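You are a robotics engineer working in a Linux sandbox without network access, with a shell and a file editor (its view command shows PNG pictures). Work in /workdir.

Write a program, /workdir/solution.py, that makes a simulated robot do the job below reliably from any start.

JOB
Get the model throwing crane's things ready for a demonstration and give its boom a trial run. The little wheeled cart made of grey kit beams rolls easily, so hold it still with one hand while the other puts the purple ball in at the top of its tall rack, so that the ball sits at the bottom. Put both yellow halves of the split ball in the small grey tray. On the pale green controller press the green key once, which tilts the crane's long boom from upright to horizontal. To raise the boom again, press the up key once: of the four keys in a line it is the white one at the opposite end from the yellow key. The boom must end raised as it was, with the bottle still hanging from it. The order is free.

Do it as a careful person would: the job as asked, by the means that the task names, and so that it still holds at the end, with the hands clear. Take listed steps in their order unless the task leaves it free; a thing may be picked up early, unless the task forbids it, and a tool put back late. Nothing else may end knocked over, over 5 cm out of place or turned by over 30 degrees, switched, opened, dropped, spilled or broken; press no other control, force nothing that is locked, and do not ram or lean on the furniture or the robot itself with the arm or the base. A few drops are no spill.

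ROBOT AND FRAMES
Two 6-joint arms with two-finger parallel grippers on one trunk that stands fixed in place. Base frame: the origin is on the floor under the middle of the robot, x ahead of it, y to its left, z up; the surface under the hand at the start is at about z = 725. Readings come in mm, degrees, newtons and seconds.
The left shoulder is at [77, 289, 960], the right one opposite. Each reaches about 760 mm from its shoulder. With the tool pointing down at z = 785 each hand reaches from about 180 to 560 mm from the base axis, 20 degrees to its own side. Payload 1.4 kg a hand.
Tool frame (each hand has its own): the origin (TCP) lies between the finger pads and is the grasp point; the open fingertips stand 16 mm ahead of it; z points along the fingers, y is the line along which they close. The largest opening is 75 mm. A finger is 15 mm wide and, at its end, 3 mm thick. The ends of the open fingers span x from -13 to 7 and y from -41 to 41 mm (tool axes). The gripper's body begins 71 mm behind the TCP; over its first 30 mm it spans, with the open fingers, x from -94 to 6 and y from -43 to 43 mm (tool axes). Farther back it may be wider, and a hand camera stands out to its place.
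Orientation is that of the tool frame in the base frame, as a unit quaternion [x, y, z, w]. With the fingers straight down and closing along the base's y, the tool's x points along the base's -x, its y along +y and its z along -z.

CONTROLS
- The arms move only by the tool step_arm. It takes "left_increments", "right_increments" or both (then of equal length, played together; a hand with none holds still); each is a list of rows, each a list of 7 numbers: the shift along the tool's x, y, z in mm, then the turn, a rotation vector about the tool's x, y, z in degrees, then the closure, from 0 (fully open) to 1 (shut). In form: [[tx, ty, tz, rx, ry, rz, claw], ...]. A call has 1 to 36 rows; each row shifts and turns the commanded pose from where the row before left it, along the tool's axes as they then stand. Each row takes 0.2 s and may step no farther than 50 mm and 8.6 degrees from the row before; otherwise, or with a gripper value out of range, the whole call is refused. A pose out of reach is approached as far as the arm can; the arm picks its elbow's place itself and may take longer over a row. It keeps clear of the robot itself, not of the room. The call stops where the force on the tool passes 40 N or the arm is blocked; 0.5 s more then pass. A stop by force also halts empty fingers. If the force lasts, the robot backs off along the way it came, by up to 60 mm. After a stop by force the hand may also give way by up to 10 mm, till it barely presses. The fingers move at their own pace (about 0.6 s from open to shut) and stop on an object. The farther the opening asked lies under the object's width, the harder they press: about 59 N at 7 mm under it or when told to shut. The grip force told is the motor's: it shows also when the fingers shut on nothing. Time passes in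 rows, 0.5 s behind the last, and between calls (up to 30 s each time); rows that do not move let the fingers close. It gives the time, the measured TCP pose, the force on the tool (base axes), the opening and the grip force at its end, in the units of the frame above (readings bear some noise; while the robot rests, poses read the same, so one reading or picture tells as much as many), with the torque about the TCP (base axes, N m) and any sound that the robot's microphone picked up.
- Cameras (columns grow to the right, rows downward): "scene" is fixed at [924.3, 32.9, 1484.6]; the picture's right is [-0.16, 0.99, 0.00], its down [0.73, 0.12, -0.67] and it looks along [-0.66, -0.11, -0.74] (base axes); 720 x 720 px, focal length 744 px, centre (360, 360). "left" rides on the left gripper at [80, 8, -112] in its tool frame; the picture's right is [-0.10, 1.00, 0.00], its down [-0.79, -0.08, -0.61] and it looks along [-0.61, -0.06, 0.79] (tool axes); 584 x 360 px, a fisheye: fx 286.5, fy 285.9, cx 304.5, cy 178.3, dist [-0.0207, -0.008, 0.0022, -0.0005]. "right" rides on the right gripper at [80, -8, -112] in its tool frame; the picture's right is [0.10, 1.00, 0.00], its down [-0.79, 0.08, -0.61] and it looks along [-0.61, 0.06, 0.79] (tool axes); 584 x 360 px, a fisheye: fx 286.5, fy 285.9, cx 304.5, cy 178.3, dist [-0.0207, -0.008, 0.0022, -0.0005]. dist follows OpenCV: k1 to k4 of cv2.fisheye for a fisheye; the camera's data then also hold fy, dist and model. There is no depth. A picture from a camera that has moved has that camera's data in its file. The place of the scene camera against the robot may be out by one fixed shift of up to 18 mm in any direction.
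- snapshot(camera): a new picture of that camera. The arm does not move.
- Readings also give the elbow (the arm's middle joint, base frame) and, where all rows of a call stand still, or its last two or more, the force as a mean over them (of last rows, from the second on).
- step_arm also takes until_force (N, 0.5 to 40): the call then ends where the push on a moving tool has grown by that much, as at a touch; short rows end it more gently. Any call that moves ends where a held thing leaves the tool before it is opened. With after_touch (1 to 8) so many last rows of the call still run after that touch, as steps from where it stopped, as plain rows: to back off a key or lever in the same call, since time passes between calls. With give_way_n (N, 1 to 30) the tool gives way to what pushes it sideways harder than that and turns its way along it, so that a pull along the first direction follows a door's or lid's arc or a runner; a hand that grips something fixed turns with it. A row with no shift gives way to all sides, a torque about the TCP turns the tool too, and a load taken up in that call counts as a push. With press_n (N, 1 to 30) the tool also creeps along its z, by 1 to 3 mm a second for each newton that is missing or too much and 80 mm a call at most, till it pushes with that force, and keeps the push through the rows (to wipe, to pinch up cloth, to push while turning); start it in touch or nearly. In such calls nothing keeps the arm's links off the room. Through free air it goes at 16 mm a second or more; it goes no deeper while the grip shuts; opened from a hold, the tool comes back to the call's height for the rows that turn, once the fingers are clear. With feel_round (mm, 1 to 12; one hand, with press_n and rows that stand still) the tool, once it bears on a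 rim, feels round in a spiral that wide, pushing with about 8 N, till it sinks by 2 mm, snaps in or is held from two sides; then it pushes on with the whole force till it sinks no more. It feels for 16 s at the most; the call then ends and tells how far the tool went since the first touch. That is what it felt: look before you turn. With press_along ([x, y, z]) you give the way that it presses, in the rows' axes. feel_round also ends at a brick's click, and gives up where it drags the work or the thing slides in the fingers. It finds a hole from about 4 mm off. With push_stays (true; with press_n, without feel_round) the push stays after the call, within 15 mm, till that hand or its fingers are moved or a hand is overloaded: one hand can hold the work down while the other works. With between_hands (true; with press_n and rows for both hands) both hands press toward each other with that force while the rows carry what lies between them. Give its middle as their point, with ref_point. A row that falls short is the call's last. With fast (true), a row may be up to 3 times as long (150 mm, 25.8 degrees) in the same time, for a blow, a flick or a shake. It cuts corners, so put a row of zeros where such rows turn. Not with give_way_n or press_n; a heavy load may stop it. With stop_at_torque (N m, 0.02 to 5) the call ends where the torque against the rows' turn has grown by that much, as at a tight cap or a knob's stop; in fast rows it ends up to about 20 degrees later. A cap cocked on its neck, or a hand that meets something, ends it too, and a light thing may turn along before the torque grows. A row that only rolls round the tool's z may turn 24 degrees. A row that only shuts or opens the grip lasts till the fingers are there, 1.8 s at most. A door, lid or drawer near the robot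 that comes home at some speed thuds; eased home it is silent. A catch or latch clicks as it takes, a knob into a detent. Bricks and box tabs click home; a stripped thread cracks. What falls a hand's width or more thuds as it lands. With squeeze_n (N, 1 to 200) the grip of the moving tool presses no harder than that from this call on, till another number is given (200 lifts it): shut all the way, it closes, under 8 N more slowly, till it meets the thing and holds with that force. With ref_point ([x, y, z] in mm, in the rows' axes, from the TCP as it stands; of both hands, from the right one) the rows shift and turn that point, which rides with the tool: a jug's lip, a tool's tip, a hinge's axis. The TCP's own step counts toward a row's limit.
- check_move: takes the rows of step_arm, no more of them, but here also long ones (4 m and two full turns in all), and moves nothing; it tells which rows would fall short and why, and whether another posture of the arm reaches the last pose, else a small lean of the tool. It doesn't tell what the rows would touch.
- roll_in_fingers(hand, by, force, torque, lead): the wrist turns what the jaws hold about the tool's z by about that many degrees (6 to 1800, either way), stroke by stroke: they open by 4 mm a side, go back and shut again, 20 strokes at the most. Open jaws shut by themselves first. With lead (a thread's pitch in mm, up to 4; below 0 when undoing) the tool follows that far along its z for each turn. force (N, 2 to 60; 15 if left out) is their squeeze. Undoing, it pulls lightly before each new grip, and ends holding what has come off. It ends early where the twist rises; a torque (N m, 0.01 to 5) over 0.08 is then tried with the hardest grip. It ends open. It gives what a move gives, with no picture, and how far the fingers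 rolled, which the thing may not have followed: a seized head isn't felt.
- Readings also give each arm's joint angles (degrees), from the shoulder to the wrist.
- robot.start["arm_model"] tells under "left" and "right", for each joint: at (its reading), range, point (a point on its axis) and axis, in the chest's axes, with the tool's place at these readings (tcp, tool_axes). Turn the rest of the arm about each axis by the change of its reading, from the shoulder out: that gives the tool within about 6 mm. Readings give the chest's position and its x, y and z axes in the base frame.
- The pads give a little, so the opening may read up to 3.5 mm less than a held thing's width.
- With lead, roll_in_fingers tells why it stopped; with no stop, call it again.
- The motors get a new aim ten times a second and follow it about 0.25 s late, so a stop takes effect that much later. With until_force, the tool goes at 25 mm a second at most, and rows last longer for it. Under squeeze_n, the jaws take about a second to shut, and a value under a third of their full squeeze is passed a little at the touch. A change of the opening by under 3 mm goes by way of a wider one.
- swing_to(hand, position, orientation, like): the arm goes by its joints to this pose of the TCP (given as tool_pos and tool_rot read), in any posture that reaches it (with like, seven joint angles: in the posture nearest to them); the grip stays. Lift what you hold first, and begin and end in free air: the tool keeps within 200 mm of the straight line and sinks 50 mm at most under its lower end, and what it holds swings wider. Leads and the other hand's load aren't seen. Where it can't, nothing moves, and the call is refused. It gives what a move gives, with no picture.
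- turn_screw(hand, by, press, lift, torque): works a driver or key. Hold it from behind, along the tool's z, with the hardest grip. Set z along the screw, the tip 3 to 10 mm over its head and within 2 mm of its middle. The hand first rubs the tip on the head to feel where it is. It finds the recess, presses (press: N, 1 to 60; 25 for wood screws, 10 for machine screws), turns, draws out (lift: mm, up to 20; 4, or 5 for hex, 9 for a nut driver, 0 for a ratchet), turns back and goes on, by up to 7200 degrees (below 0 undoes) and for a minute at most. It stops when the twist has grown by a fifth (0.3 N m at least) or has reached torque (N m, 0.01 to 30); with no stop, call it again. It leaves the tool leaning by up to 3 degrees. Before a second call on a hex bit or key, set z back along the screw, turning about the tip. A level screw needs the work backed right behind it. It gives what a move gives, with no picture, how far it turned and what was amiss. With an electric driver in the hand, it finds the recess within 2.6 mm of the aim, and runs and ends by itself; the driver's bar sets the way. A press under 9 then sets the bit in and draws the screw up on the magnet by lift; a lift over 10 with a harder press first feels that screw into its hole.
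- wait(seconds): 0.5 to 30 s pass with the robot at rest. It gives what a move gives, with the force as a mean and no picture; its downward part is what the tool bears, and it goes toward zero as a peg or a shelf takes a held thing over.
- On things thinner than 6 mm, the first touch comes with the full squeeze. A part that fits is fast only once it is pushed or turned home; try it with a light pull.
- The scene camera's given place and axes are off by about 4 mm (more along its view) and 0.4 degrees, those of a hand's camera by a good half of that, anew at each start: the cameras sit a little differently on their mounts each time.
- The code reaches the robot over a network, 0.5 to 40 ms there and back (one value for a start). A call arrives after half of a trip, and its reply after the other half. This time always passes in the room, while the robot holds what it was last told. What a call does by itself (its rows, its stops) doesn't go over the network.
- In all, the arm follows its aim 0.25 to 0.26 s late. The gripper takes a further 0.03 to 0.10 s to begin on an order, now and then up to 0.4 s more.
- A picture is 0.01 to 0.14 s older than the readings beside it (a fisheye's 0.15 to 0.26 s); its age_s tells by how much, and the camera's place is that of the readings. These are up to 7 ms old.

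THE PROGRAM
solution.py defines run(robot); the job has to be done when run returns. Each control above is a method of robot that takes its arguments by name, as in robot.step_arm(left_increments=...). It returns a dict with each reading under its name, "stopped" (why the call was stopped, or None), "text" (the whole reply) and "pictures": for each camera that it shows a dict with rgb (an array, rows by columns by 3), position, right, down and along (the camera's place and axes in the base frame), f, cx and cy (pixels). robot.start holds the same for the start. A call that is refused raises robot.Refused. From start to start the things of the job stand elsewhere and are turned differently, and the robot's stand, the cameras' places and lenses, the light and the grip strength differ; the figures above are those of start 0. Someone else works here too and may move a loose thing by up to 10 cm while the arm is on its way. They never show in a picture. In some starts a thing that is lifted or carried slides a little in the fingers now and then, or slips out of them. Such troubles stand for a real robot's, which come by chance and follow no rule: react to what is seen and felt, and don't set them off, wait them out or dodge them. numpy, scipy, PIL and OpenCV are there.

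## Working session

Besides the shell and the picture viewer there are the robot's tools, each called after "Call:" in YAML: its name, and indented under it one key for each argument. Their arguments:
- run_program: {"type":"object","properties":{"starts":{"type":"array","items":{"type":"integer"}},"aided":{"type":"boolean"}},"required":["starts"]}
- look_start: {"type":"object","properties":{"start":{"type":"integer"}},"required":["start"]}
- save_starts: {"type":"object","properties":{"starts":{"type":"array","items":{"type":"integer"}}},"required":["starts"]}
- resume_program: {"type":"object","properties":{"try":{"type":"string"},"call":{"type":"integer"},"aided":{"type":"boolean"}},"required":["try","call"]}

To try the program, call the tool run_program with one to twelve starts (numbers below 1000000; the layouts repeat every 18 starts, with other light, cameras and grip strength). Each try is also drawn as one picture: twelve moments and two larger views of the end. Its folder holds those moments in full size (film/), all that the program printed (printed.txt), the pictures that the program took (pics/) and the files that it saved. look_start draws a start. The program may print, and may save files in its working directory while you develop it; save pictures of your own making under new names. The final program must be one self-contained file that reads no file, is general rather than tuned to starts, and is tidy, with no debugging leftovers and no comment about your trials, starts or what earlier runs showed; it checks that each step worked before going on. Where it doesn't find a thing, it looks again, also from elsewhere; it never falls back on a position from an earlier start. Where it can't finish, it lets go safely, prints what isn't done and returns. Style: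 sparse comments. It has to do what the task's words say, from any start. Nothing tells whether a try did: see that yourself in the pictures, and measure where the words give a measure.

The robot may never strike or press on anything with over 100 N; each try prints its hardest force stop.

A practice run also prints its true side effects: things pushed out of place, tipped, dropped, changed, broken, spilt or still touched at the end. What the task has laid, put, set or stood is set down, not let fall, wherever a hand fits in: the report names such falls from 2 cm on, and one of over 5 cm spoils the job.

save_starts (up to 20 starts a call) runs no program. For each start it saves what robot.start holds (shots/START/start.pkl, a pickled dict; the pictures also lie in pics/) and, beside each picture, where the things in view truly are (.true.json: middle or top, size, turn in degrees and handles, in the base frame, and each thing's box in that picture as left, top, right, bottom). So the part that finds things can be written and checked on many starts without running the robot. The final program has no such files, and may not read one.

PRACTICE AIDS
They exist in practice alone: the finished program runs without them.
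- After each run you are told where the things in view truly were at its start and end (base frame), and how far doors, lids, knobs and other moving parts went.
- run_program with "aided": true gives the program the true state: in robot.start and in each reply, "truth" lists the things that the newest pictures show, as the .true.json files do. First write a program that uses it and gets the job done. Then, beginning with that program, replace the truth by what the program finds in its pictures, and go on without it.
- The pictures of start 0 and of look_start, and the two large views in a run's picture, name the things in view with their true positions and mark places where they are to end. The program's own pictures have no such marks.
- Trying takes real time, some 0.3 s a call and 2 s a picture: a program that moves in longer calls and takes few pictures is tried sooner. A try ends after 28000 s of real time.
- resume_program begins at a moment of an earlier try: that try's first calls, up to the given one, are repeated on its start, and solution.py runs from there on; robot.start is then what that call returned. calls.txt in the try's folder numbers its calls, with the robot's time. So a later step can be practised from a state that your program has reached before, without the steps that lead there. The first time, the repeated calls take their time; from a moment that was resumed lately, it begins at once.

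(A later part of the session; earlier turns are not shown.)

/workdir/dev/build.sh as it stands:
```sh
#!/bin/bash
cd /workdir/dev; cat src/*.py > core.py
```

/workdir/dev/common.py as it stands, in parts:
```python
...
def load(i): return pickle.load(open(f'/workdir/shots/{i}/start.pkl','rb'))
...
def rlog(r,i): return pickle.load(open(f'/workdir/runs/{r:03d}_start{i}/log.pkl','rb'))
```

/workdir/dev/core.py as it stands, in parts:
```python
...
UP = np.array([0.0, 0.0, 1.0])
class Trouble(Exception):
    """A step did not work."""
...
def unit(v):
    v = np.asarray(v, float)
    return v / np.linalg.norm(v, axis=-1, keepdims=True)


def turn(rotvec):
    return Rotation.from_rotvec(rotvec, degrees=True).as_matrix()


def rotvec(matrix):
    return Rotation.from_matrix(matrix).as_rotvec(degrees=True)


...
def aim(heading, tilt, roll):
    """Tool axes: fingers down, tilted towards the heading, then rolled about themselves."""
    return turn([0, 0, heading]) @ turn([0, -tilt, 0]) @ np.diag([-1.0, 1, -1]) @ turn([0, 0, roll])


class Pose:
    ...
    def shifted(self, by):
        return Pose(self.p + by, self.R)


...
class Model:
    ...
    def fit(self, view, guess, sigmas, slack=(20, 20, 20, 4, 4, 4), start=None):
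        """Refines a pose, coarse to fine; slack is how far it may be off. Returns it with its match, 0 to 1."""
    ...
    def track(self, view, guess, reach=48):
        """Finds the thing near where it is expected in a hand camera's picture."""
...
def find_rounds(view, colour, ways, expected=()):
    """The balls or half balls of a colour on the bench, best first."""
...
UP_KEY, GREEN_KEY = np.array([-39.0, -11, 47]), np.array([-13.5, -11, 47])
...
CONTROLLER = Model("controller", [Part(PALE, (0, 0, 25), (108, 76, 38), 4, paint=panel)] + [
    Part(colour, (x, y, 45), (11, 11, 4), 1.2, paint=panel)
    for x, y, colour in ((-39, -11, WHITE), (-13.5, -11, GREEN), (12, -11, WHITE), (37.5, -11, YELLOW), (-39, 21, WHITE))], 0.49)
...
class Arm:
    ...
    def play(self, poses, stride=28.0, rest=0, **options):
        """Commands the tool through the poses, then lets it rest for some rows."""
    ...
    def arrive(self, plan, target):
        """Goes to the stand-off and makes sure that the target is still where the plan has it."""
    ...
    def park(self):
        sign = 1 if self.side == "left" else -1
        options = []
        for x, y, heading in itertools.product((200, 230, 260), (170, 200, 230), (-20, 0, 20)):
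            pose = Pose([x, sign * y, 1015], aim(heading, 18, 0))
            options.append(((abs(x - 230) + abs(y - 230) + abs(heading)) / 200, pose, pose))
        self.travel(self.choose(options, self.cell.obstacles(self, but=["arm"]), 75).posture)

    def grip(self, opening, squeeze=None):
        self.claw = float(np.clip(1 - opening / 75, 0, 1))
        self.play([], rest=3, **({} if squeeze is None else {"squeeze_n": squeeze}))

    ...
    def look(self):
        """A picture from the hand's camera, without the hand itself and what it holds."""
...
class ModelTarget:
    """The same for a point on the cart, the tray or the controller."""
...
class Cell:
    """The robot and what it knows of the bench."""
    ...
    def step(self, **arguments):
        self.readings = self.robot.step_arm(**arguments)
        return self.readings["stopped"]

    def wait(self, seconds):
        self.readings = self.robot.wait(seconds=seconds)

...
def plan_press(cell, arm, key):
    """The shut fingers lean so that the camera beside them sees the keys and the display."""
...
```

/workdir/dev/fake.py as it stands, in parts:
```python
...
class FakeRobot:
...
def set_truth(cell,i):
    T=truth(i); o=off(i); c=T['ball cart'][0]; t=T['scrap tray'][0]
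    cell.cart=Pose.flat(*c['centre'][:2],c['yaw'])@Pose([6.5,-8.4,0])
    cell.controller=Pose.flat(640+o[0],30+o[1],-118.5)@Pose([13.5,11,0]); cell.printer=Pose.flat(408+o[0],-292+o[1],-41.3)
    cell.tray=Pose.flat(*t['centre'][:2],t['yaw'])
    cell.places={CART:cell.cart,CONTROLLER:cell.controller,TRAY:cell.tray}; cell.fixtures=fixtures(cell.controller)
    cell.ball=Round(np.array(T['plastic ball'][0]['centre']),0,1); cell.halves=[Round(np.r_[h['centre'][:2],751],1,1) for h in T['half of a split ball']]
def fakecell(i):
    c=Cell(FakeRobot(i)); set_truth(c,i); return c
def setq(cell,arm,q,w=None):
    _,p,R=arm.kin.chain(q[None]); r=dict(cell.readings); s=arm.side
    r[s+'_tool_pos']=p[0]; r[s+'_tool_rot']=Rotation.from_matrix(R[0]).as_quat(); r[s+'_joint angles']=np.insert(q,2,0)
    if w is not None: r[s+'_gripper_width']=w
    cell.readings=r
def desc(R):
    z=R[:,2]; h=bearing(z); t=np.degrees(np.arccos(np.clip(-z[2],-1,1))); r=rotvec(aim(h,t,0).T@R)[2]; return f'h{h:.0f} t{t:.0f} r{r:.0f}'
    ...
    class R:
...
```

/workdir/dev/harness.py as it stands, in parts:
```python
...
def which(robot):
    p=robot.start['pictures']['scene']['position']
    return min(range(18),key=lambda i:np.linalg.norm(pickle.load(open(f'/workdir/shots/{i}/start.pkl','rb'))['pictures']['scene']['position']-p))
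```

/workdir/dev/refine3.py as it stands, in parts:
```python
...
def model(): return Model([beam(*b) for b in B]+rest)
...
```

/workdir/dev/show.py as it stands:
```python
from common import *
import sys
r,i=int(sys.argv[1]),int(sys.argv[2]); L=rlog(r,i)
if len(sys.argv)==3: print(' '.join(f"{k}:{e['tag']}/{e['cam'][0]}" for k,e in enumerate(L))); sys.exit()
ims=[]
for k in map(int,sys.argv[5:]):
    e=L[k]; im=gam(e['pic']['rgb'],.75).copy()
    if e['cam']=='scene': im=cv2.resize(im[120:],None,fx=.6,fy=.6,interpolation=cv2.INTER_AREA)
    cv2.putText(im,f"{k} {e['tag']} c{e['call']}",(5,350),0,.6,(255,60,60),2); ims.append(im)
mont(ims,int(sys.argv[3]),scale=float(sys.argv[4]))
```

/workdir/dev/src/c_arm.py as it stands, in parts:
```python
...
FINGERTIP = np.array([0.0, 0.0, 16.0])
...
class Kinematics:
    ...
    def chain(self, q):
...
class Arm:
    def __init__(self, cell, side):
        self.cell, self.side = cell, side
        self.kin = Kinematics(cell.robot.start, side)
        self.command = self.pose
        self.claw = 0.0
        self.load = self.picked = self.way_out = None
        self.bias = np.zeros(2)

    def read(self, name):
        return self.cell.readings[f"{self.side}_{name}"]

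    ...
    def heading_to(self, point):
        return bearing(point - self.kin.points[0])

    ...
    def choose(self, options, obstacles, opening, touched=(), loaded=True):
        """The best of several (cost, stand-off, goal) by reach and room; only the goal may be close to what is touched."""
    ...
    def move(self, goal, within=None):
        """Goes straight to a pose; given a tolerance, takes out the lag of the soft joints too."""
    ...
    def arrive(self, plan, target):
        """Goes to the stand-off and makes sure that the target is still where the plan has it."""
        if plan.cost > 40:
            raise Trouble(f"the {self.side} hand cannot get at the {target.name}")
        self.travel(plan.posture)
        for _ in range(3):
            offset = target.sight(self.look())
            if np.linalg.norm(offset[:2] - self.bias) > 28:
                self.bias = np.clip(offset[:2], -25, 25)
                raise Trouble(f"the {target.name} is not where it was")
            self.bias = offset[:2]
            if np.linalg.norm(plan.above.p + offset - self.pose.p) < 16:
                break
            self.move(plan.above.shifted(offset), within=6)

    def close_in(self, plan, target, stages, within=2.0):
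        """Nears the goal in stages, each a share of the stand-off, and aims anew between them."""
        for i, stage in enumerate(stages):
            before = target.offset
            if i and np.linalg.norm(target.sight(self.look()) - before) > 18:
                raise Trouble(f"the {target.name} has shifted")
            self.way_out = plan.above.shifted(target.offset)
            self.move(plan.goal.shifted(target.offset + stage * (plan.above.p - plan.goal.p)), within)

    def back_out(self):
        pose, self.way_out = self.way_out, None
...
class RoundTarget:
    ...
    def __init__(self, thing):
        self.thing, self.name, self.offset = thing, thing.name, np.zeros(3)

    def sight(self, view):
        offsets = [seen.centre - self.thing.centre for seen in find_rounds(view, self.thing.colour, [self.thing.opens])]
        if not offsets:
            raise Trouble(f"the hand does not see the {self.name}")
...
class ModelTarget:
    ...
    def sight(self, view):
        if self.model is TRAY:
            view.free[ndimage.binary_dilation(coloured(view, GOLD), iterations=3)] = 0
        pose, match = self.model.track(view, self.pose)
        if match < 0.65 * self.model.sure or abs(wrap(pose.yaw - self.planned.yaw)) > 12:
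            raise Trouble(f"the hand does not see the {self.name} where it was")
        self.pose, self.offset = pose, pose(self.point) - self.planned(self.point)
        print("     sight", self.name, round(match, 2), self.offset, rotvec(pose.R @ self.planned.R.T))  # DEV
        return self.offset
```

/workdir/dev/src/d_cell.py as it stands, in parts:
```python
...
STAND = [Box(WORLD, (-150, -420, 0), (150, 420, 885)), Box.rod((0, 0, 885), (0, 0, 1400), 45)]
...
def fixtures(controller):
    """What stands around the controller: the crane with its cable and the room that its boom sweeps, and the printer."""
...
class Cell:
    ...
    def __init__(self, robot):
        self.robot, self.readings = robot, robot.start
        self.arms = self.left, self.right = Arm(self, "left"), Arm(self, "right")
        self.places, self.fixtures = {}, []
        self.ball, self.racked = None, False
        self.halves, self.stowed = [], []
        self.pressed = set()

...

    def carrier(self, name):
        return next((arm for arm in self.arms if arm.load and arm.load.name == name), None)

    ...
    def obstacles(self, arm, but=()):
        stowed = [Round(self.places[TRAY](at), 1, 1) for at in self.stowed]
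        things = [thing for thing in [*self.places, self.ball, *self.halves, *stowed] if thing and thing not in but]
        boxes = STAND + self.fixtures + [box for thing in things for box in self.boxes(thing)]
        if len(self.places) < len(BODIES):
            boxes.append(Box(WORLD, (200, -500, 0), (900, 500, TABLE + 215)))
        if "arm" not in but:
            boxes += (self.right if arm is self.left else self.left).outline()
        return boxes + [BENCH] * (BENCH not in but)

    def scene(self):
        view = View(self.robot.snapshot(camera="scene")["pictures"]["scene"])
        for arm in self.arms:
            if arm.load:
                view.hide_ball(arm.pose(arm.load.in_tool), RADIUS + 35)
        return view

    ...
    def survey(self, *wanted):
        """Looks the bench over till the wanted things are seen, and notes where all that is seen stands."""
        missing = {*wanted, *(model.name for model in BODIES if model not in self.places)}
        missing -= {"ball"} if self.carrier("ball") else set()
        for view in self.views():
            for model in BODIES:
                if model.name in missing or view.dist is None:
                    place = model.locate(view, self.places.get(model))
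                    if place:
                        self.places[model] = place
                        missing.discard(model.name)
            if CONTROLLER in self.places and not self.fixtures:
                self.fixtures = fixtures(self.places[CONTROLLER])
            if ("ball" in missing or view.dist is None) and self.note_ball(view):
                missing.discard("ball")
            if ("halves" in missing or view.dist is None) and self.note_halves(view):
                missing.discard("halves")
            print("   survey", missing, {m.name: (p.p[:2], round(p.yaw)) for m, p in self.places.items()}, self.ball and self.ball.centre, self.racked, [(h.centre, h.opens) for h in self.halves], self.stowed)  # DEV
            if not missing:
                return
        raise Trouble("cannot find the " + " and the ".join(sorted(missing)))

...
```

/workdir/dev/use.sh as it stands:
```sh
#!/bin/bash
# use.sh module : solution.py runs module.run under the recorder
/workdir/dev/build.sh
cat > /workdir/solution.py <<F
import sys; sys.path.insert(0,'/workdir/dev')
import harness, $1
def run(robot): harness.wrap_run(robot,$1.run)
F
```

```bash
cd /workdir/dev; python - <<'E'
p='src/c_arm.py'; s=open(p).read()
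s=s.replace("""        self.load = self.picked = self.way_out = None
        self.bias = np.zeros(2)
""","""        self.load = self.picked = self.way_out = None
        self.misfit = np.zeros(3)
""")
s=s.replace("""            if np.linalg.norm(offset[:2] - self.bias) > 28:
                self.bias = np.clip(offset[:2], -25, 25)
                raise Trouble(f"the {target.name} is not where it was")
            self.bias = offset[:2]
""","""            # A large offset is the cameras' disagreement only if it comes again after a new survey.
            if np.linalg.norm(offset[:2]) > 28 and np.linalg.norm(offset - self.misfit) > 14:
                self.misfit = offset
                raise Trouble(f"the {target.name} is not where it was")
""")
s=s.replace("""            self.move(plan.goal.shifted(target.offset + stage * (plan.above.p - plan.goal.p)), within)
""","""            self.move(plan.goal.shifted(target.offset + stage * (plan.above.p - plan.goal.p)), within)
        self.cell.recentre(target.offset)
""")
s=s.replace("""        self.thing, self.name, self.offset = thing, thing.name, np.zeros(3)

    def sight(self, view):
        offsets = [seen.centre - self.thing.centre for seen in find_rounds(view, self.thing.colour, [self.thing.opens])]
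""","""        self.thing, self.name, self.planned, self.offset = thing, thing.name, thing.centre, np.zeros(3)

    def sight(self, view):
        found = find_rounds(view, self.thing.colour, [self.thing.opens], [self.planned + self.offset])
        offsets = [seen.centre - self.planned for seen in found]
""")
s=s.replace("""        pose, match = self.model.track(view, self.pose)
        if match""","""        pose, match = self.pose, 0.0
        for farther in (0, 22, -22):
            if match < self.model.sure + 0.1:
                guess = self.pose.shifted(farther * unit(self.pose(self.point) - view.pose.p))
                pose, match = max((pose, match), self.model.track(view, guess), key=lambda fit: fit[1])
        if match""")
open(p,'w').write(s)
p='src/d_cell.py'; s=open(p).read()
s=s.replace("""        self.places, self.fixtures = {}, []
""","""        self.places, self.anchor = {}, None
        self.shift, self.sightings = np.zeros(3), 0
""")
s=s.replace("""    def carrier(self, name):""","""    def recentre(self, offset):
        \"\"\"Corrects the scene camera's place, and all that it has shown, by what a hand has seen from close by.\"\"\"
        self.sightings += 1
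        by = offset * [1, 1, 0] / self.sightings
        self.shift = self.shift + by
        self.places = {model: place.shifted(by) for model, place in self.places.items()}
        self.anchor = self.anchor.shifted(by)
        for thing in filter(None, [self.ball, *self.halves]):
            thing.centre = thing.centre + by

    def carrier(self, name):""")
s=s.replace("""        boxes = STAND + self.fixtures + [box""","""        boxes = STAND + (fixtures(self.anchor) if self.anchor else []) + [box""")
s=s.replace("""            if CONTROLLER in self.places and not self.fixtures:
                self.fixtures = fixtures(self.places[CONTROLLER])
""","""            self.anchor = self.anchor or self.places.get(CONTROLLER)
""")
s=s.replace("""["pictures"]["scene"])
        for arm""","""["pictures"]["scene"])
        view.pose = view.pose.shifted(self.shift)
        for arm""")
open(p,'w').write(s)
p='fake.py'; s=open(p).read()
s=s.replace("cell.fixtures=fixtures(cell.controller)","cell.anchor=cell.controller"); open(p,'w').write(s)
E
./build.sh; cat > t23.py <<'E'
from fake import *
for i in range(18):
    c=fakecell(i); out=[]
    for arm in c.arms:
        pose=Pose([230,230 if arm is c.left else -230,1015],aim(0,18,0)); setq(c,arm,arm.choose([(0,pose,pose)],c.obstacles(arm,but=['arm']),75).posture)
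    for key in (GREEN_KEY,UP_KEY):
        arm=c.left; p=plan_press(c,arm,key); q=arm.why[2][1]
        fr,at,_=arm.kin.chain(q[None]); sp=np.stack([F[0]@a for (F,_),a in zip(fr,arm.kin.axes)]); pv=np.stack([F[0]@cc+t[0] for (F,t),cc in zip(fr,arm.kin.points)])
        J=np.cross(sp,p.goal(FINGERTIP)-pv); d=unit(J.T@np.diag([1,1,1,4,4,4])@J@-UP); d=d@turn([0,0,arm.heading_to(at[0])])
        out.append(f"{p.cost:.1f} {desc(p.goal.R)} hd{arm.heading_to(at[0]):.0f} q{q.round()} d{(d*100).round()}")
    print(i,c.controller(GREEN_KEY)[:2].round(),' | '.join(out))
E
python t23.py
```

```text
0 [640.  30.] 1.2 h-20 t40 r90 hd-25 q[ 31.  63.  66.  11.  97. -82.] d[-49.  -0. -87.] | 1.3 h-13 t43 r90 hd-23 q[ 30.  64.  67.   7. 102. -77.] d[-47.  -0. -88.]
1 [675.  -6.] 1.7 h-21 t55 r90 hd-27 q[ 32.  70.  65.  -9.  99. -84.] d[-41.   1. -91.] | 2.0 h-9 t61 r90 hd-25 q[ 33.  74.  61. -14. 111. -78.] d[-38.   1. -93.]
2 [675.  -6.] 1.7 h-21 t55 r90 hd-27 q[ 32.  70.  65.  -9.  99. -84.] d[-41.   1. -91.] | 2.0 h-9 t61 r90 hd-25 q[ 33.  74.  61. -14. 111. -78.] d[-38.   1. -93.]
3 [640.  30.] 1.2 h-20 t40 r90 hd-25 q[ 31.  63.  66.  11.  97. -82.] d[-49.  -0. -87.] | 1.3 h-13 t43 r90 hd-23 q[ 30.  64.  67.   7. 102. -77.] d[-47.  -0. -88.]
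4 [640.  30.] 1.2 h-20 t40 r90 hd-25 q[ 31.  63.  66.  11.  97. -82.] d[-49.  -0. -87.] | 1.3 h-13 t43 r90 hd-23 q[ 30.  64.  67.   7. 102. -77.] d[-47.  -0. -88.]
5 [640.  30.] 1.2 h-20 t40 r90 hd-25 q[ 31.  63.  66.  11.  97. -82.] d[-48.  -0. -87.] | 1.3 h-13 t43 r90 hd-23 q[ 30.  64.  67.   7. 102. -77.] d[-47.  -0. -88.]
6 [640. 100.] 1.0 h-14 t34 r90 hd-19 q[ 25.  60.  69.  18.  96. -81.] d[-51.  -1. -86.] | 1.1 h-7 t34 r90 hd-17 q[ 23.  63.  63.  21.  99. -76.] d[-50.  -1. -86.]
7 [604.  -6.] 1.1 h-19 t37 r90 hd-30 q[ 36.  63.  66.  16. 100. -76.] d[-50.  -1. -87.] | 1.3 h-7 t40 r90 hd-27 q[ 36.  65.  62.  17. 108. -67.] d[-47.  -1. -88.]
8 [640.  30.] 1.2 h-20 t40 r90 hd-25 q[ 31.  63.  66.  11.  97. -82.] d[-48.  -0. -87.] | 1.3 h-13 t43 r90 hd-23 q[ 30.  64.  67.   7. 102. -77.] d[-47.  -0. -88.]
9 [640.  30.] 1.2 h-20 t40 r90 hd-25 q[ 31.  63.  67.  11.  97. -82.] d[-49.  -0. -87.] | 1.3 h-8 t43 r90 hd-23 q[ 31.  66.  63.  11. 105. -73.] d[-46.  -0. -89.]
10 [640.  30.] 1.2 h-20 t40 r90 hd-25 q[ 31.  63.  66.  11.  97. -82.] d[-48.  -0. -87.] | 1.3 h-13 t43 r90 hd-23 q[ 30.  64.  67.   7. 102. -77.] d[-47.  -0. -88.]
11 [675.  -6.] 1.7 h-21 t55 r90 hd-27 q[ 32.  70.  64.  -9.  99. -84.] d[-41.   1. -91.] | 2.0 h-9 t61 r90 hd-25 q[ 33.  74.  61. -14. 111. -78.] d[-38.   1. -93.]
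12 [639. 100.] 1.0 h-14 t34 r90 hd-19 q[ 25.  60.  69.  18.  96. -81.] d[-52.  -1. -86.] | 1.1 h-7 t34 r90 hd-17 q[ 23.  63.  63.  21.  99. -76.] d[-50.  -1. -86.]
13 [640.  30.] 1.2 h-20 t40 r90 hd-25 q[ 31.  63.  66.  11.  97. -82.] d[-48.  -0. -87.] | 1.3 h-13 t43 r90 hd-23 q[ 30.  64.  67.   7. 102. -77.] d[-47.  -0. -88.]
14 [604.  -6.] 1.1 h-19 t37 r90 hd-30 q[ 36.  63.  66.  16. 100. -76.] d[-50.  -1. -87.] | 1.3 h-7 t40 r90 hd-27 q[ 36.  65.  62.  17. 108. -67.] d[-47.  -1. -88.]
15 [640. -41.] 1.6 h-20 t52 r90 hd-31 q[ 38.  69.  64.  -4. 103. -79.] d[-43.   1. -90.] | 1.8 h-13 t52 r90 hd-29 q[ 37.  71.  60.  -0. 108. -75.] d[-42.   1. -91.]
16 [640.  30.] 1.2 h-20 t40 r90 hd-25 q[ 31.  63.  66.  11.  97. -82.] d[-48.  -0. -87.] | 1.3 h-13 t43 r90 hd-23 q[ 30.  64.  67.   7. 102. -77.] d[-47.  -0. -88.]
17 [640.  30.] 1.2 h-20 t40 r90 hd-25 q[ 31.  63.  66.  11.  97. -82.] d[-49.  -0. -87.] | 1.3 h-13 t43 r90 hd-23 q[ 30.  64.  67.   7. 102. -77.] d[-47.  -0. -88.]
```

```bash
cd /workdir/dev; cat > x6.py <<'E'
from fake import *
import harness
def run(robot):
    c=Cell(robot); set_truth(c,harness.which(robot)); L,R=c.left,c.right
    R.park(); L.grip(0)
    def keypos():
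        t=[x for x in robot.log[-1]['truth'] if x['name']=='level key']; t=t or [x for x in robot.log[-1]['truth']]
        return np.array(t[0]['centre'])
    for key,trials in ((GREEN_KEY,[(25,10,2,0),(25,14,2,0),(25,18,2,0),(25,24,3,0),(25,18,2,3),(25,30,3,0),(25,14,1,0),(0,14,2,0),(0,18,2,0),(12,18,2,0),('g',4,0,1),('g',7,0,1),('g',10,0,3)]),
                       (UP_KEY,[(25,10,2,0),(25,14,2,0),(25,18,2,0),(25,24,3,0),(25,18,2,3),('g',4,0,1),('g',7,0,1)])):
        plan=plan_press(c,L,key); target=ModelTarget(CONTROLLER,c.places[CONTROLLER],key); print(desc(plan.goal.R))
        L.arrive(plan,target); inward=-turn([0,0,L.heading_to(plan.goal.p)])[:,0]
        for slant,over,n,hold in trials:
            if slant=='g': d=plan.goal.R[:,1]*-np.sign(plan.goal.R[2,1])
            else: d=np.sin(np.radians(slant))*inward-np.cos(np.radians(slant))*UP
            L.move(plan.goal.shifted(target.offset+32*UP+(0 if slant=='g' else 32*(-d/-d[2]-UP))),within=3)
            target.sight(L.look()); k0=keypos(); top=plan.goal.shifted(target.offset)
            hover=top.shifted(-7*d/-d[2])
            L.move(top.shifted(-20*d/-d[2]) if slant!='g' else hover.shifted(13*UP),within=1.5)
            L.play([L.command.shifted(hover.p-L.pose.p)],stride=7,rest=3)
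            if L.pose.p[2]-hover.p[2]>3: L.play([L.command.shifted(hover.p-L.pose.p)],stride=7,rest=3)
            miss=L.pose.p-hover.p; lag=L.command.p-L.pose.p; start=L.command
            if slant=='g':
                w=2*(7+miss[2]+over)/-d[2]; rows=[[0]*6+[1-w/75]]*(1+hold)+[[0]*6+[1]]*2
                c.step(left_increments=[list(map(float,r)) for r in rows])
            else:
                end=start.shifted(top.p-L.pose.p+over*d); v=(end.p-start.p)@start.R; b=(start.p-25*d-end.p)@start.R
                rows=[[*(v/n),0,0,0,1]]*n+[[0]*6+[1]]*hold+[[*(b/2),0,0,0,1]]*2
                c.step(left_increments=[list(map(float,r)) for r in rows]); L.command=start.shifted(-25*d)
            print('TRIAL',slant,over,n,hold,'miss',miss,'lag',lag,'clicks',c.readings['text'].count('click'),'key',k0,flush=True)
        L.move(plan.above); L.look(); print(keypos())
E
./use.sh x6
```

```text
(no output)
```

Call:
run_program:
  starts: [0,1]
  aided: true

```text
start 0: the program ran to its end; ended at 303 s after 203 calls; force stops 0; side effects: none; picture: runs/013_start0/film.png
truly, at the start (base frame, mm): ball cart middle [323.0, -133.0, 834.0], turned -87.0 degrees; plastic ball middle [499.0, -235.0, 751.0], turned -77.0 degrees; cart ball rack top [315.0, -140.0, 770.0], turned -87.0 degrees; half of a split ball middle [525.0, 155.0, 738.0], turned -55.0 degrees; grey scrap tray top [431.0, 78.0, 728.0], turned -135.0 degrees; half of a split ball middle [502.0, -35.0, 738.0], turned -135.0 degrees; level key middle [640.0, 30.0, 770.0], slid to -0.0 (shut 0.0, open 2.0); up key middle [652.0, 52.0, 770.0], slid to -0.0 (shut 0.0, open 2.0); ball gate middle [282.0, -138.0, 781.0], turned to 0.0 degrees (shut 0.0, open 95.0); cart lamp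 key middle [379.0, -130.0, 796.0], slid to -0.0 (shut 0.0, open 2.0); cart wheel middle [362.0, -198.0, 753.0], turned to 0.0 degrees (shut 0.0, open 360.0); cart wheel middle [355.0, -65.0, 753.0], turned to 0.0 degrees (shut 0.0, open 360.0); cart front wheel middle [254.0, -190.0, 736.0], turned to 0.0 degrees (shut 0.0, open 360.0); cart front wheel middle [249.0, -83.0, 736.0], turned to 0.0 degrees (shut 0.0, open 360.0); scrap tray middle [431.0, 78.0, 742.0], turned -135.0 degrees; angle sensor cable middle [586.0, 183.0, 810.0]
truly, at the end (base frame, mm): ball cart middle [323.0, -133.0, 834.0], turned -87.0 degrees; plastic ball middle [499.0, -235.0, 751.0], turned -77.0 degrees; cart ball rack top [315.0, -140.0, 770.0], turned -87.0 degrees; half of a split ball middle [525.0, 155.0, 738.0], turned -55.0 degrees; grey scrap tray top [431.0, 78.0, 728.0], turned -135.0 degrees; half of a split ball middle [502.0, -35.0, 738.0], turned -135.0 degrees; level key middle [643.0, 31.0, 770.0], slid to -0.0 (shut 0.0, open 2.0); up key middle [655.0, 54.0, 770.0], slid to -0.0 (shut 0.0, open 2.0); controller power key middle [683.0, 39.0, 770.0], slid to -0.0 (shut 0.0, open 2.0); arm key middle [630.0, 7.0, 770.0], slid to -0.0 (shut 0.0, open 2.0); crane controller middle [647.0, 12.0, 747.0], turned -118.0 degrees; throw key middle [618.0, -16.0, 770.0], slid to -0.0 (shut 0.0, open 2.0); winch motor cable middle [628.0, 152.0, 744.0]; angle sensor cable middle [588.0, 183.0, 811.0]; winch motor pinion middle [682.0, 169.0, 775.0], turned to -3.9 degrees (shut 0.0, open 360.0); boom catch middle [773.0, 97.0, 787.0], turned to -0.0 degrees (shut 0.0, open 20.0)
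truly, parts that move: level key slides from 0 (shut) to 2 (open) mm: -0 at the start, -0 to -0 on the way, -0 at the end; up key slides from 0 (shut) to 2 (open) mm: -0 at the start, -0 to 0.1 on the way, -0 at the end; ball gate turns from 0 (shut) to 95 (open) degrees: 0 at the start, 0 to 0 on the way, 0 at the end; cart lamp key slides from 0 (shut) to 2 (open) mm: -0 at the start, -0 to -0 on the way, -0 at the end; cart wheel turns from 0 (shut) to 360 (open) degrees: 0 at the start, 0 to 0 on the way, 0 at the end; cart wheel turns from 0 (shut) to 360 (open) degrees: 0 at the start, 0 to 0 on the way, 0 at the end; cart front wheel turns from 0 (shut) to 360 (open) degrees: 0 at the start, 0 to 0 on the way, 0 at the end; cart front wheel turns from 0 (shut) to 360 (open) degrees: 0 at the start, 0 to 0 on the way, 0 at the end
]
  !! 201 None ['heard: click, click']
TRIAL g 7 0 1 miss [0.7 0.  1.8] lag [-3.2  0.9 -9. ] clicks 2 key [643.  31. 770.]
[643.  31. 770.]
real 491

start 1: the program ran to its end; ended at 299 s after 202 calls; force stops 0; side effects: none; picture: runs/013_start1/film.png
truly, at the start (base frame, mm): ball cart middle [424.0, -144.0, 834.0], turned -105.0 degrees; plastic ball middle [589.0, -303.0, 751.0], turned 25.0 degrees; cart ball rack top [414.0, -147.0, 770.0], turned -105.0 degrees; half of a split ball middle [550.0, 150.0, 738.0], turned 45.0 degrees; grey scrap tray top [483.0, 53.0, 728.0], turned -69.0 degrees; half of a split ball middle [551.0, -88.0, 738.0], turned 39.0 degrees; level key middle [675.0, -6.0, 770.0], slid to -0.0 (shut 0.0, open 2.0); up key middle [687.0, 17.0, 770.0], slid to -0.0 (shut 0.0, open 2.0); ball gate middle [384.0, -136.0, 781.0], turned to 0.0 degrees (shut 0.0, open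 95.0); cart lamp key middle [479.0, -158.0, 796.0], slid to -0.0 (shut 0.0, open 2.0); cart front wheel middle [341.0, -177.0, 736.0], turned to 0.0 degrees (shut 0.0, open 360.0); cart wheel middle [441.0, -218.0, 753.0], turned to 0.0 degrees (shut 0.0, open 360.0); cart front wheel middle [369.0, -74.0, 736.0], turned to 0.0 degrees (shut 0.0, open 360.0); cart wheel middle [476.0, -88.0, 753.0], turned to 0.0 degrees (shut 0.0, open 360.0); scrap tray middle [483.0, 53.0, 742.0], turned -69.0 degrees; printer front flap middle [315.0, -491.0, 935.0], turned to -0.0 degrees (shut 0.0, open 88.0)
truly, at the end (base frame, mm): ball cart middle [424.0, -144.0, 834.0], turned -105.0 degrees; plastic ball middle [589.0, -303.0, 751.0], turned 25.0 degrees; cart ball rack top [414.0, -147.0, 770.0], turned -105.0 degrees; half of a split ball middle [550.0, 150.0, 738.0], turned 45.0 degrees; grey scrap tray top [483.0, 53.0, 728.0], turned -69.0 degrees; half of a split ball middle [551.0, -88.0, 738.0], turned 39.0 degrees; level key middle [676.0, -6.0, 770.0], slid to -0.0 (shut 0.0, open 2.0); up key middle [689.0, 17.0, 770.0], slid to -0.0 (shut 0.0, open 2.0); arm key middle [663.0, -29.0, 770.0], slid to -0.0 (shut 0.0, open 2.0); controller power key middle [717.0, 2.0, 770.0], slid to -0.0 (shut 0.0, open 2.0); throw key middle [650.0, -52.0, 770.0], slid to -0.0 (shut 0.0, open 2.0); crane controller middle [679.0, -25.0, 747.0], turned -119.0 degrees; winch motor cable middle [663.0, 117.0, 744.0]; angle sensor cable middle [623.0, 147.0, 811.0]; winch motor pinion middle [717.0, 133.0, 775.0], turned to -3.3 degrees (shut 0.0, open 360.0); boom catch middle [809.0, 62.0, 787.0], turned to -0.0 degrees (shut 0.0, open 20.0)
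truly, parts that move: level key slides from 0 (shut) to 2 (open) mm: -0 at the start, -0 to -0 on the way, -0 at the end; up key slides from 0 (shut) to 2 (open) mm: -0 at the start, -0 to -0 on the way, -0 at the end; ball gate turns from 0 (shut) to 95 (open) degrees: 0 at the start, 0 to 0 on the way, 0 at the end; cart lamp key slides from 0 (shut) to 2 (open) mm: -0 at the start, -0 to -0 on the way, -0 at the end; cart front wheel turns from 0 (shut) to 360 (open) degrees: 0 at the start, 0 to 0 on the way, 0 at the end; cart wheel turns from 0 (shut) to 360 (open) degrees: 0 at the start, 0 to 0 on the way, 0 at the end; cart front wheel turns from 0 (shut) to 360 (open) degrees: 0 at the start, 0 to 0 on the way, 0 at the end; cart wheel turns from 0 (shut) to 360 (open) degrees: 0 at the start, 0 to 0 on the way, 0 at the end
 0.3]
  !! 200 None ['heard: click']
TRIAL g 7 0 1 miss [-1.7  1.3 -5. ] lag [ 2.4 -0.4 -2.8] clicks 1 key [676.  -6. 770.]
[676.  -6. 770.]
real 491
```

```bash
cd /workdir; for s in 0 1; do grep -E "TRIAL|^h" runs/013_start$s/out.txt; grep sight runs/013_start$s/out.txt | sed -n '1,4p;16,19p'; done
```

```text
h-20 t40 r90
TRIAL 25 10 2 0 miss [-0.4  0.3 -1.6] lag [ 1.5 -2.5 11.5] clicks 1 key [640.  30. 770.]
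TRIAL 25 14 2 0 miss [-0.6  1.3 -6.9] lag [ 0.5 -0.4  7. ] clicks 0 key [640.  30. 770.]
TRIAL 25 18 2 0 miss [-0.   0.7 -2.6] lag [ 2.6 -1.6  9.3] clicks 1 key [640.  30. 770.]
TRIAL 25 24 3 0 miss [-1.5  1.  -6.6] lag [ 2.1 -1.2  9.2] clicks 1 key [640.  30. 770.]
TRIAL 25 18 2 3 miss [ 0.2 -0.3 -2.9] lag [ 1.2 -0.7  2.9] clicks 1 key [640.  30. 770.]
TRIAL 25 30 3 0 miss [-0.8  1.  -6.7] lag [ 0.9 -1.9  9.8] clicks 1 key [640.  30. 770.]
TRIAL 25 14 1 0 miss [-2.   0.6 -6. ] lag [ 1.9 -2.4 11.4] clicks 0 key [640.  30. 770.]
TRIAL 0 14 2 0 miss [ 0.7 -0.4  0.9] lag [ -3.5   0.1 -10.5] clicks 2 key [640.  30. 770.]
TRIAL 0 18 2 0 miss [ 1.3 -1.4  3.5] lag [ -3.    0.7 -12. ] clicks 2 key [640.  30. 770.]
TRIAL 12 18 2 0 miss [-1.4  0.3 -2.4] lag [-0.7  0.4 -3. ] clicks 0 key [640.  30. 770.]
TRIAL g 4 0 1 miss [-0.  -0.6  0.8] lag [ -2.7   2.  -10.9] clicks 0 key [640.  30. 770.]
TRIAL g 7 0 1 miss [ 0.3 -0.3  1.9] lag [ -2.2   1.7 -10.6] clicks 0 key [640.  30. 770.]
TRIAL g 10 0 3 miss [-0.2  0.5 -3.6] lag [-2.4  2.  -8.7] clicks 3 key [643.  30. 770.]
h-13 t43 r90
TRIAL 25 10 2 0 miss [ 0.3  0.8 -0.3] lag [ 1.1 -1.3  9.9] clicks 2 key [643.  30. 770.]
TRIAL 25 14 2 0 miss [-0.3 -0.1 -4.9] lag [ 0.4 -0.8  7.3] clicks 0 key [643.  30. 770.]
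TRIAL 25 18 2 0 miss [-0.5  0.3 -5.4] lag [-1.2 -0.3  3.2] clicks 1 key [643.  30. 770.]
TRIAL 25 24 3 0 miss [-0.4  0.1 -4.8] lag [ 0.2 -1.4  6.1] clicks 2 key [643.  30. 770.]
TRIAL 25 18 2 3 miss [ 0.3  0.5 -5.2] lag [-1.2 -0.   3.9] clicks 1 key [643.  30. 770.]
TRIAL g 4 0 1 miss [-0.9  0.5 -3.5] lag [-2.8  0.9 -9.2] clicks 2 key [643.  30. 770.]
TRIAL g 7 0 1 miss [0.7 0.  1.8] lag [-3.2  0.9 -9. ] clicks 2 key [643.  31. 770.]
     sight controller 0.73 [ 1.1 -8.6 22.8] [-5.9 -3.8  0.2]
     sight controller 0.75 [  1.  -12.7  22.2] [-5.3 -4.6  0.3]
     sight controller 0.67 [ -1.7 -12.1  19.5] [-5.1 -4.1  0.4]
     sight controller 0.69 [ -1.1 -10.4  19.7] [-5.5 -4.   0.3]
     sight controller 0.66 [ 3.9 -6.9 21.8] [-5.5 -4.5  1.2]
     sight controller 0.72 [  5.  -11.1  22.3] [-5.3 -4.7  1.2]
     sight controller 0.6 [ 2.5 -8.2 18.4] [-5.  -4.7  1.3]
     sight controller 0.58 [ 2.6 -7.6 17.8] [-4.9 -4.9  1.3]
h-21 t55 r90
TRIAL 25 10 2 0 miss [-2.4  2.  -3.6] lag [ 1.1 -3.5 11.9] clicks 0 key [675.  -6. 770.]
TRIAL 25 14 2 0 miss [-0.2 -0.1 -0.4] lag [-0.6 -1.1 -0.5] clicks 0 key [675.  -6. 770.]
TRIAL 25 18 2 0 miss [ 1.1 -0.3  1.6] lag [ 0.5 -2.   8.2] clicks 0 key [675.  -6. 770.]
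TRIAL 25 24 3 0 miss [-1.2  0.6 -2.4] lag [ 2.2 -1.   6.9] clicks 1 key [675.  -6. 770.]
TRIAL 25 18 2 3 miss [1.2 0.1 1.5] lag [-0.8  0.2 -5.3] clicks 2 key [675.  -6. 770.]
TRIAL 25 30 3 0 miss [ 1.4 -0.8  2.6] lag [0.7 0.4 2.8] clicks 2 key [675.  -6. 770.]
TRIAL 25 14 1 0 miss [ 1.1 -0.7  0.9] lag [-2.1  2.1 -7.9] clicks 2 key [675.  -6. 770.]
TRIAL 0 14 2 0 miss [ 0.5  0.2 -2.2] lag [-0.4 -0.8 -3.7] clicks 1 key [675.  -6. 770.]
TRIAL 0 18 2 0 miss [-0.2 -0.1 -0.2] lag [-2.8  0.4 -8.2] clicks 1 key [675.  -6. 770.]
TRIAL 12 18 2 0 miss [-1.2  0.2 -1.5] lag [-2.7 -0.  -8.7] clicks 1 key [675.  -6. 770.]
TRIAL g 4 0 1 miss [-0.3 -0.4  0.1] lag [-1.8  1.5 -7.9] clicks 0 key [675.  -6. 770.]
TRIAL g 7 0 1 miss [-1.9  0.2 -3.5] lag [ 1.   0.3 -4. ] clicks 1 key [675.  -6. 770.]
TRIAL g 10 0 3 miss [-1.5  0.8 -1.2] lag [ 0.6 -0.3 -5. ] clicks 0 key [676.  -6. 770.]
h-9 t61 r90
TRIAL 25 10 2 0 miss [ 0.5 -0.   1.3] lag [ 1.2 -0.9  9.6] clicks 0 key [676.  -6. 770.]
TRIAL 25 14 2 0 miss [ 0.3  0.6 -1.4] lag [-1.8  1.7 -8.6] clicks 0 key [676.  -6. 770.]
TRIAL 25 18 2 0 miss [-0.3  0.3 -0.3] lag [ 2.2 -2.  10.7] clicks 1 key [676.  -6. 770.]
TRIAL 25 24 3 0 miss [ 1.8 -0.1  2. ] lag [ -2.6   1.  -11. ] clicks 1 key [676.  -6. 770.]
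TRIAL 25 18 2 3 miss [-0.4  0.6 -1.4] lag [ 1.2 -3.1 11.5] clicks 1 key [676.  -6. 770.]
TRIAL g 4 0 1 miss [-1.7  0.4 -3.8] lag [-0.2  1.  -7.1] clicks 0 key [676.  -6. 770.]
TRIAL g 7 0 1 miss [-1.7  1.3 -5. ] lag [ 2.4 -0.4 -2.8] clicks 1 key [676.  -6. 770.]
     sight controller 0.66 [-6.4 -7.2 19.7] [-4.6 -3.1  0.5]
     sight controller 0.6 [-8.4 -7.8 18.3] [-4.8 -2.9  0.6]
     sight controller 0.6 [ -8.9 -10.   18.3] [-5.  -2.9  0.4]
     sight controller 0.6 [ -9.9 -10.1  18.7] [-5.  -2.8  0.3]
     sight controller 0.71 [ -7.  -11.3  20.4] [-5.  -3.3 -0.4]
     sight controller 0.57 [-7.8 -7.8 16.7] [-5.8 -2.9 -0.2]
     sight controller 0.53 [-6.9 -9.5 15.1] [-6.9 -3.4 -0.9]
     sight controller 0.51 [-8.4 -9.2 16.4] [-5.7 -3.2 -0. ]
```

```bash
cd /workdir/dev; python - <<'E'
from common import *
L=rlog(13,0); print([t for t in L[3]['truth'] if 'key' in t['name']][:2]); print([t for t in L[3]['truth'] if 'controller' in t['name']][:1])
C=pickle.load(open('/workdir/runs/007_start0/calls.pkl','rb'))
for n,(name,kw,r) in enumerate(C,1):
    if 'click' in r.get('text',''): print(n,r['text'].count('click'))
E
python show.py 13 0 3 0.9 1 3 5 14 16 18
```

```text
[{'name': 'level key', 'centre': [640.0, 30.0, 770.0], 'handles': [[640.0, 30.0, 772.0]], 'moves': 'slides', 'axis': [0.0, 0.0, -1.0], 'now': -0.0, 'shut_open': [0.0, 2.0]}, {'name': 'up key', 'centre': [652.0, 52.0, 770.0], 'handles': [[652.0, 52.0, 772.0]], 'moves': 'slides', 'axis': [0.0, 0.0, -1.0], 'now': -0.0, 'shut_open': [0.0, 2.0]}]
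[{'name': 'controller power key', 'centre': [680.0, 37.0, 770.0], 'handles': [[680.0, 37.0, 772.0]], 'moves': 'slides', 'axis': [0.0, 0.0, -1.0], 'now': -0.0, 'shut_open': [0.0, 2.0]}]
77 1
110 1
111 1
113 1
```

View /workdir/dev/a.png

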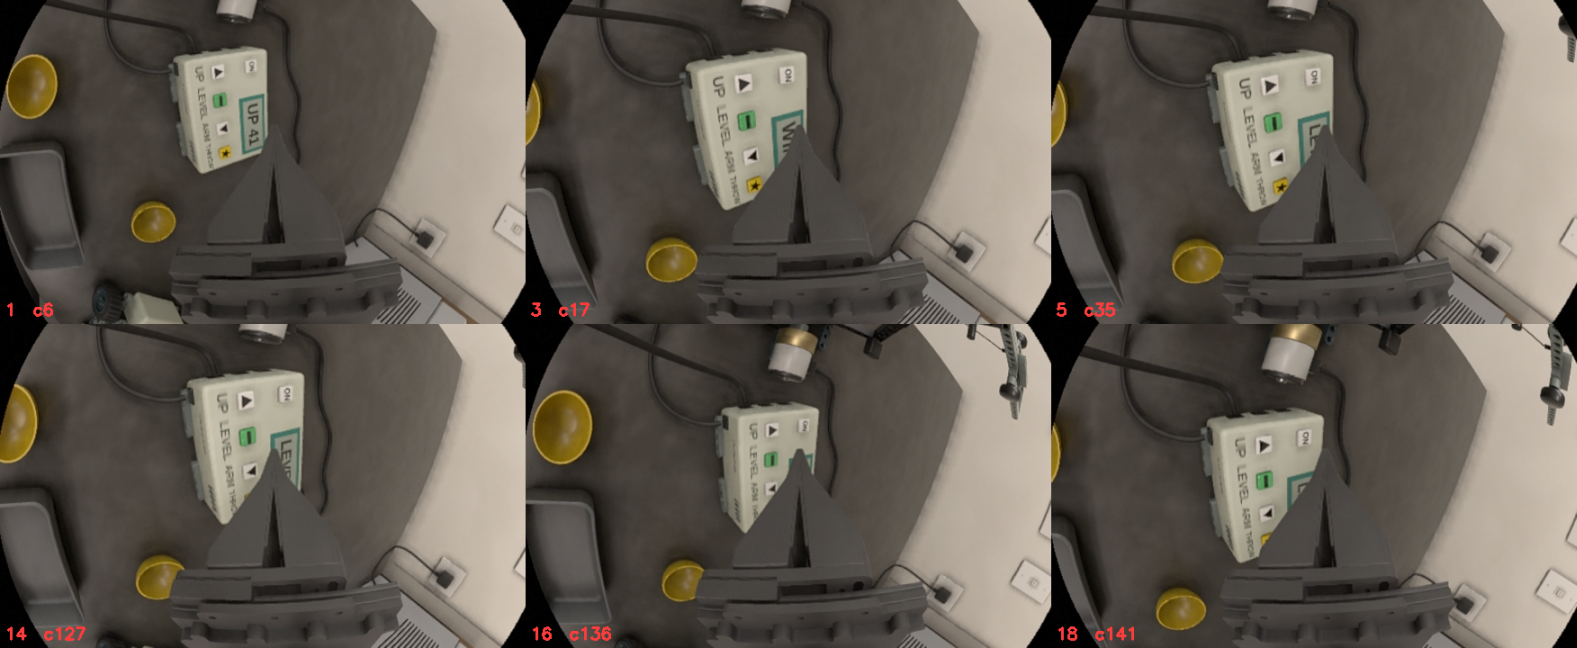

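```bash
cd /workdir/dev; cat > x7.py <<'E'
from fake import *
import harness
def run(robot):
    c=Cell(robot); set_truth(c,harness.which(robot)); L,R=c.left,c.right
    R.park(); L.grip(0); key=GREEN_KEY
    def st(tag):
        t=[x for x in c.readings.get('truth') or [] if x['name']=='level key']
        print('  ',tag,'key',t and (t[0]['now'],t[0]['centre']),'clicks',c.readings['text'].count('click'),'tip',L.pose.p-top.p,'cmd',L.command.p-top.p,'F',L.read('force'),'rot',rotvec(L.pose.R@top.R.T))
    plan=plan_press(c,L,key); target=ModelTarget(CONTROLLER,c.places[CONTROLLER],key); print(desc(plan.goal.R))
    L.arrive(plan,target); inward=-turn([0,0,L.heading_to(plan.goal.p)])[:,0]
    for slant,steps in ((25,[8]+[2.5]*14+[0,0]+[-4]*12),(25,[38,0,0,-50]),(25,[32,0,-50]),(25,[46,0,-60]),(10,[38,0,-50]),(10,[32,0,-50]),(35,[42,0,-55]),(25,'press')):
        d=np.sin(np.radians(slant))*inward-np.cos(np.radians(slant))*UP
        L.move(plan.goal.shifted(target.offset-45*d))
        target.sight(L.look()); top=plan.goal.shifted(target.offset)
        L.play([top.shifted(-12*d)],stride=15,rest=3); print('TRIAL',slant,steps); st('hover')
        miss=L.pose.p-top.p; miss=miss-d*(miss@d); L.play([L.command.shifted(-miss)],rest=2); st('lateral')
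        if steps=='press':
            c.step(left_increments=[[0.]*6+[1.]]*12,press_n=2,press_along=list(map(float,d@L.command.R))); st('press'); print(c.readings['text'][-300:])
            c.wait(1); st('wait')
            L.command=Pose(L.pose.p,L.command.R); L.play([L.command.shifted(-40*d)],stride=20); st('back'); continue
        for s in steps:
            if s: L.play([L.command.shifted(s*d)],stride=20)
            else: c.wait(1)
            st(s)
E
./use.sh x7
```

```text
(no output)
```

Call:
run_program:
  starts: [0,1]
  aided: true

```text
start 0: the program ran to its end; ended at 117 s after 89 calls; force stops 0; side effects: none; picture: runs/014_start0/film.png
truly, at the start (base frame, mm): ball cart middle [323.0, -133.0, 834.0], turned -87.0 degrees; plastic ball middle [499.0, -235.0, 751.0], turned -77.0 degrees; cart ball rack top [315.0, -140.0, 770.0], turned -87.0 degrees; half of a split ball middle [525.0, 155.0, 738.0], turned -55.0 degrees; grey scrap tray top [431.0, 78.0, 728.0], turned -135.0 degrees; half of a split ball middle [502.0, -35.0, 738.0], turned -135.0 degrees; level key middle [640.0, 30.0, 770.0], slid to -0.0 (shut 0.0, open 2.0); up key middle [652.0, 52.0, 770.0], slid to -0.0 (shut 0.0, open 2.0); ball gate middle [282.0, -138.0, 781.0], turned to 0.0 degrees (shut 0.0, open 95.0); cart lamp key middle [379.0, -130.0, 796.0], slid to -0.0 (shut 0.0, open 2.0); cart wheel middle [362.0, -198.0, 753.0], turned to 0.0 degrees (shut 0.0, open 360.0); cart wheel middle [355.0, -65.0, 753.0], turned to 0.0 degrees (shut 0.0, open 360.0); cart front wheel middle [254.0, -190.0, 736.0], turned to 0.0 degrees (shut 0.0, open 360.0); cart front wheel middle [249.0, -83.0, 736.0], turned to 0.0 degrees (shut 0.0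, open 360.0); scrap tray middle [431.0, 78.0, 742.0], turned -135.0 degrees; angle sensor cable middle [586.0, 183.0, 810.0]
truly, at the end (base frame, mm): ball cart middle [323.0, -133.0, 834.0], turned -87.0 degrees; plastic ball middle [499.0, -235.0, 751.0], turned -77.0 degrees; cart ball rack top [315.0, -140.0, 770.0], turned -87.0 degrees; half of a split ball middle [525.0, 155.0, 738.0], turned -55.0 degrees; grey scrap tray top [431.0, 78.0, 728.0], turned -135.0 degrees; half of a split ball middle [502.0, -35.0, 738.0], turned -135.0 degrees; level key middle [640.0, 30.0, 770.0], slid to -0.0 (shut 0.0, open 2.0); up key middle [652.0, 52.0, 770.0], slid to -0.0 (shut 0.0, open 2.0); arm key middle [627.0, 6.0, 770.0], slid to -0.0 (shut 0.0, open 2.0); controller power key middle [680.0, 37.0, 770.0], slid to -0.0 (shut 0.0, open 2.0); crane controller middle [643.0, 11.0, 747.0], turned -119.0 degrees; throw key middle [614.0, -17.0, 770.0], slid to -0.0 (shut 0.0, open 2.0); catch motor cable middle [697.0, -72.0, 731.0]; winch motor cable middle [627.0, 152.0, 744.0]; winch motor pinion middle [682.0, 169.0, 775.0], turned to 1058.8 degrees (shut 0.0, open 360.0); boom catch middle [773.0, 97.0, 787.0], turned to -0.0 degrees (shut 0.0, open 20.0)
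truly, parts that move: level key slides from 0 (shut) to 2 (open) mm: -0 at the start, -0 to 2 on the way, -0 at the end; up key slides from 0 (shut) to 2 (open) mm: -0 at the start, -0 to -0 on the way, -0 at the end; ball gate turns from 0 (shut) to 95 (open) degrees: 0 at the start, 0 to 0 on the way, 0 at the end; cart lamp key slides from 0 (shut) to 2 (open) mm: -0 at the start, -0 to -0 on the way, -0 at the end; cart wheel turns from 0 (shut) to 360 (open) degrees: 0 at the start, 0 to 0 on the way, 0 at the end; cart wheel turns from 0 (shut) to 360 (open) degrees: 0 at the start, 0 to 0 on the way, 0 at the end; cart front wheel turns from 0 (shut) to 360 (open) degrees: 0 at the start, 0 to 0 on the way, 0 at the end; cart front wheel turns from 0 (shut) to 360 (open) degrees: 0 at the start, 0 to 0 on the way, 0 at the end
.7  0.5]
   back key (-0.0, [640.0, 30.0, 770.0]) clicks 0 tip [ 5.7 -3.3 25.4] cmd [15.  -6.5 32.8] F [-8.4, 5.1, 0.7] rot [ 0.1 -1.   0.2]
real 201

start 1: the program ran to its end; ended at 115 s after 91 calls; force stops 0; side effects: none; picture: runs/014_start1/film.png
truly, at the start (base frame, mm): ball cart middle [424.0, -144.0, 834.0], turned -105.0 degrees; plastic ball middle [589.0, -303.0, 751.0], turned 25.0 degrees; cart ball rack top [414.0, -147.0, 770.0], turned -105.0 degrees; half of a split ball middle [550.0, 150.0, 738.0], turned 45.0 degrees; grey scrap tray top [483.0, 53.0, 728.0], turned -69.0 degrees; half of a split ball middle [551.0, -88.0, 738.0], turned 39.0 degrees; level key middle [675.0, -6.0, 770.0], slid to -0.0 (shut 0.0, open 2.0); up key middle [687.0, 17.0, 770.0], slid to -0.0 (shut 0.0, open 2.0); ball gate middle [384.0, -136.0, 781.0], turned to 0.0 degrees (shut 0.0, open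 95.0); cart lamp key middle [479.0, -158.0, 796.0], slid to -0.0 (shut 0.0, open 2.0); cart front wheel middle [341.0, -177.0, 736.0], turned to 0.0 degrees (shut 0.0, open 360.0); cart wheel middle [441.0, -218.0, 753.0], turned to 0.0 degrees (shut 0.0, open 360.0); cart front wheel middle [369.0, -74.0, 736.0], turned to 0.0 degrees (shut 0.0, open 360.0); cart wheel middle [476.0, -88.0, 753.0], turned to 0.0 degrees (shut 0.0, open 360.0); scrap tray middle [483.0, 53.0, 742.0], turned -69.0 degrees; printer front flap middle [315.0, -491.0, 935.0], turned to -0.0 degrees (shut 0.0, open 88.0)
truly, at the end (base frame, mm): ball cart middle [424.0, -144.0, 834.0], turned -105.0 degrees; plastic ball middle [589.0, -303.0, 751.0], turned 25.0 degrees; cart ball rack top [414.0, -147.0, 770.0], turned -105.0 degrees; half of a split ball middle [550.0, 150.0, 738.0], turned 45.0 degrees; grey scrap tray top [483.0, 53.0, 728.0], turned -69.0 degrees; half of a split ball middle [551.0, -88.0, 738.0], turned 39.0 degrees; level key middle [675.0, -6.0, 770.0], slid to -0.0 (shut 0.0, open 2.0); up key middle [688.0, 17.0, 770.0], slid to -0.0 (shut 0.0, open 2.0); arm key middle [662.0, -29.0, 770.0], slid to -0.0 (shut 0.0, open 2.0); controller power key middle [716.0, 1.0, 770.0], slid to -0.0 (shut 0.0, open 2.0); crane controller middle [678.0, -25.0, 747.0], turned -119.0 degrees; throw key middle [649.0, -52.0, 770.0], slid to -0.0 (shut 0.0, open 2.0); winch motor cable middle [662.0, 117.0, 744.0]; catch motor cable middle [733.0, -107.0, 731.0]; winch motor pinion middle [717.0, 133.0, 775.0], turned to 1058.8 degrees (shut 0.0, open 360.0); boom catch middle [809.0, 62.0, 787.0], turned to -0.0 degrees (shut 0.0, open 20.0)
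truly, parts that move: level key slides from 0 (shut) to 2 (open) mm: -0 at the start, -0 to 2 on the way, -0 at the end; up key slides from 0 (shut) to 2 (open) mm: -0 at the start, -0 to -0 on the way, -0 at the end; ball gate turns from 0 (shut) to 95 (open) degrees: 0 at the start, 0 to 0 on the way, 0 at the end; cart lamp key slides from 0 (shut) to 2 (open) mm: -0 at the start, -0 to -0 on the way, -0 at the end; cart front wheel turns from 0 (shut) to 360 (open) degrees: 0 at the start, 0 to 0 on the way, 0 at the end; cart wheel turns from 0 (shut) to 360 (open) degrees: 0 at the start, 0 to 0 on the way, 0 at the end; cart front wheel turns from 0 (shut) to 360 (open) degrees: 0 at the start, 0 to 0 on the way, 0 at the end; cart wheel turns from 0 (shut) to 360 (open) degrees: 0 at the start, 0 to 0 on the way, 0 at the end
.4  0.1]
   back key (-0.0, [675.0, -6.0, 770.0]) clicks 0 tip [ 7.6 -3.6 17.7] cmd [14.3 -7.9 32.9] F [-7.0, 4.7, 0.8] rot [ 0.  -0.6  0. ]
real 194
```

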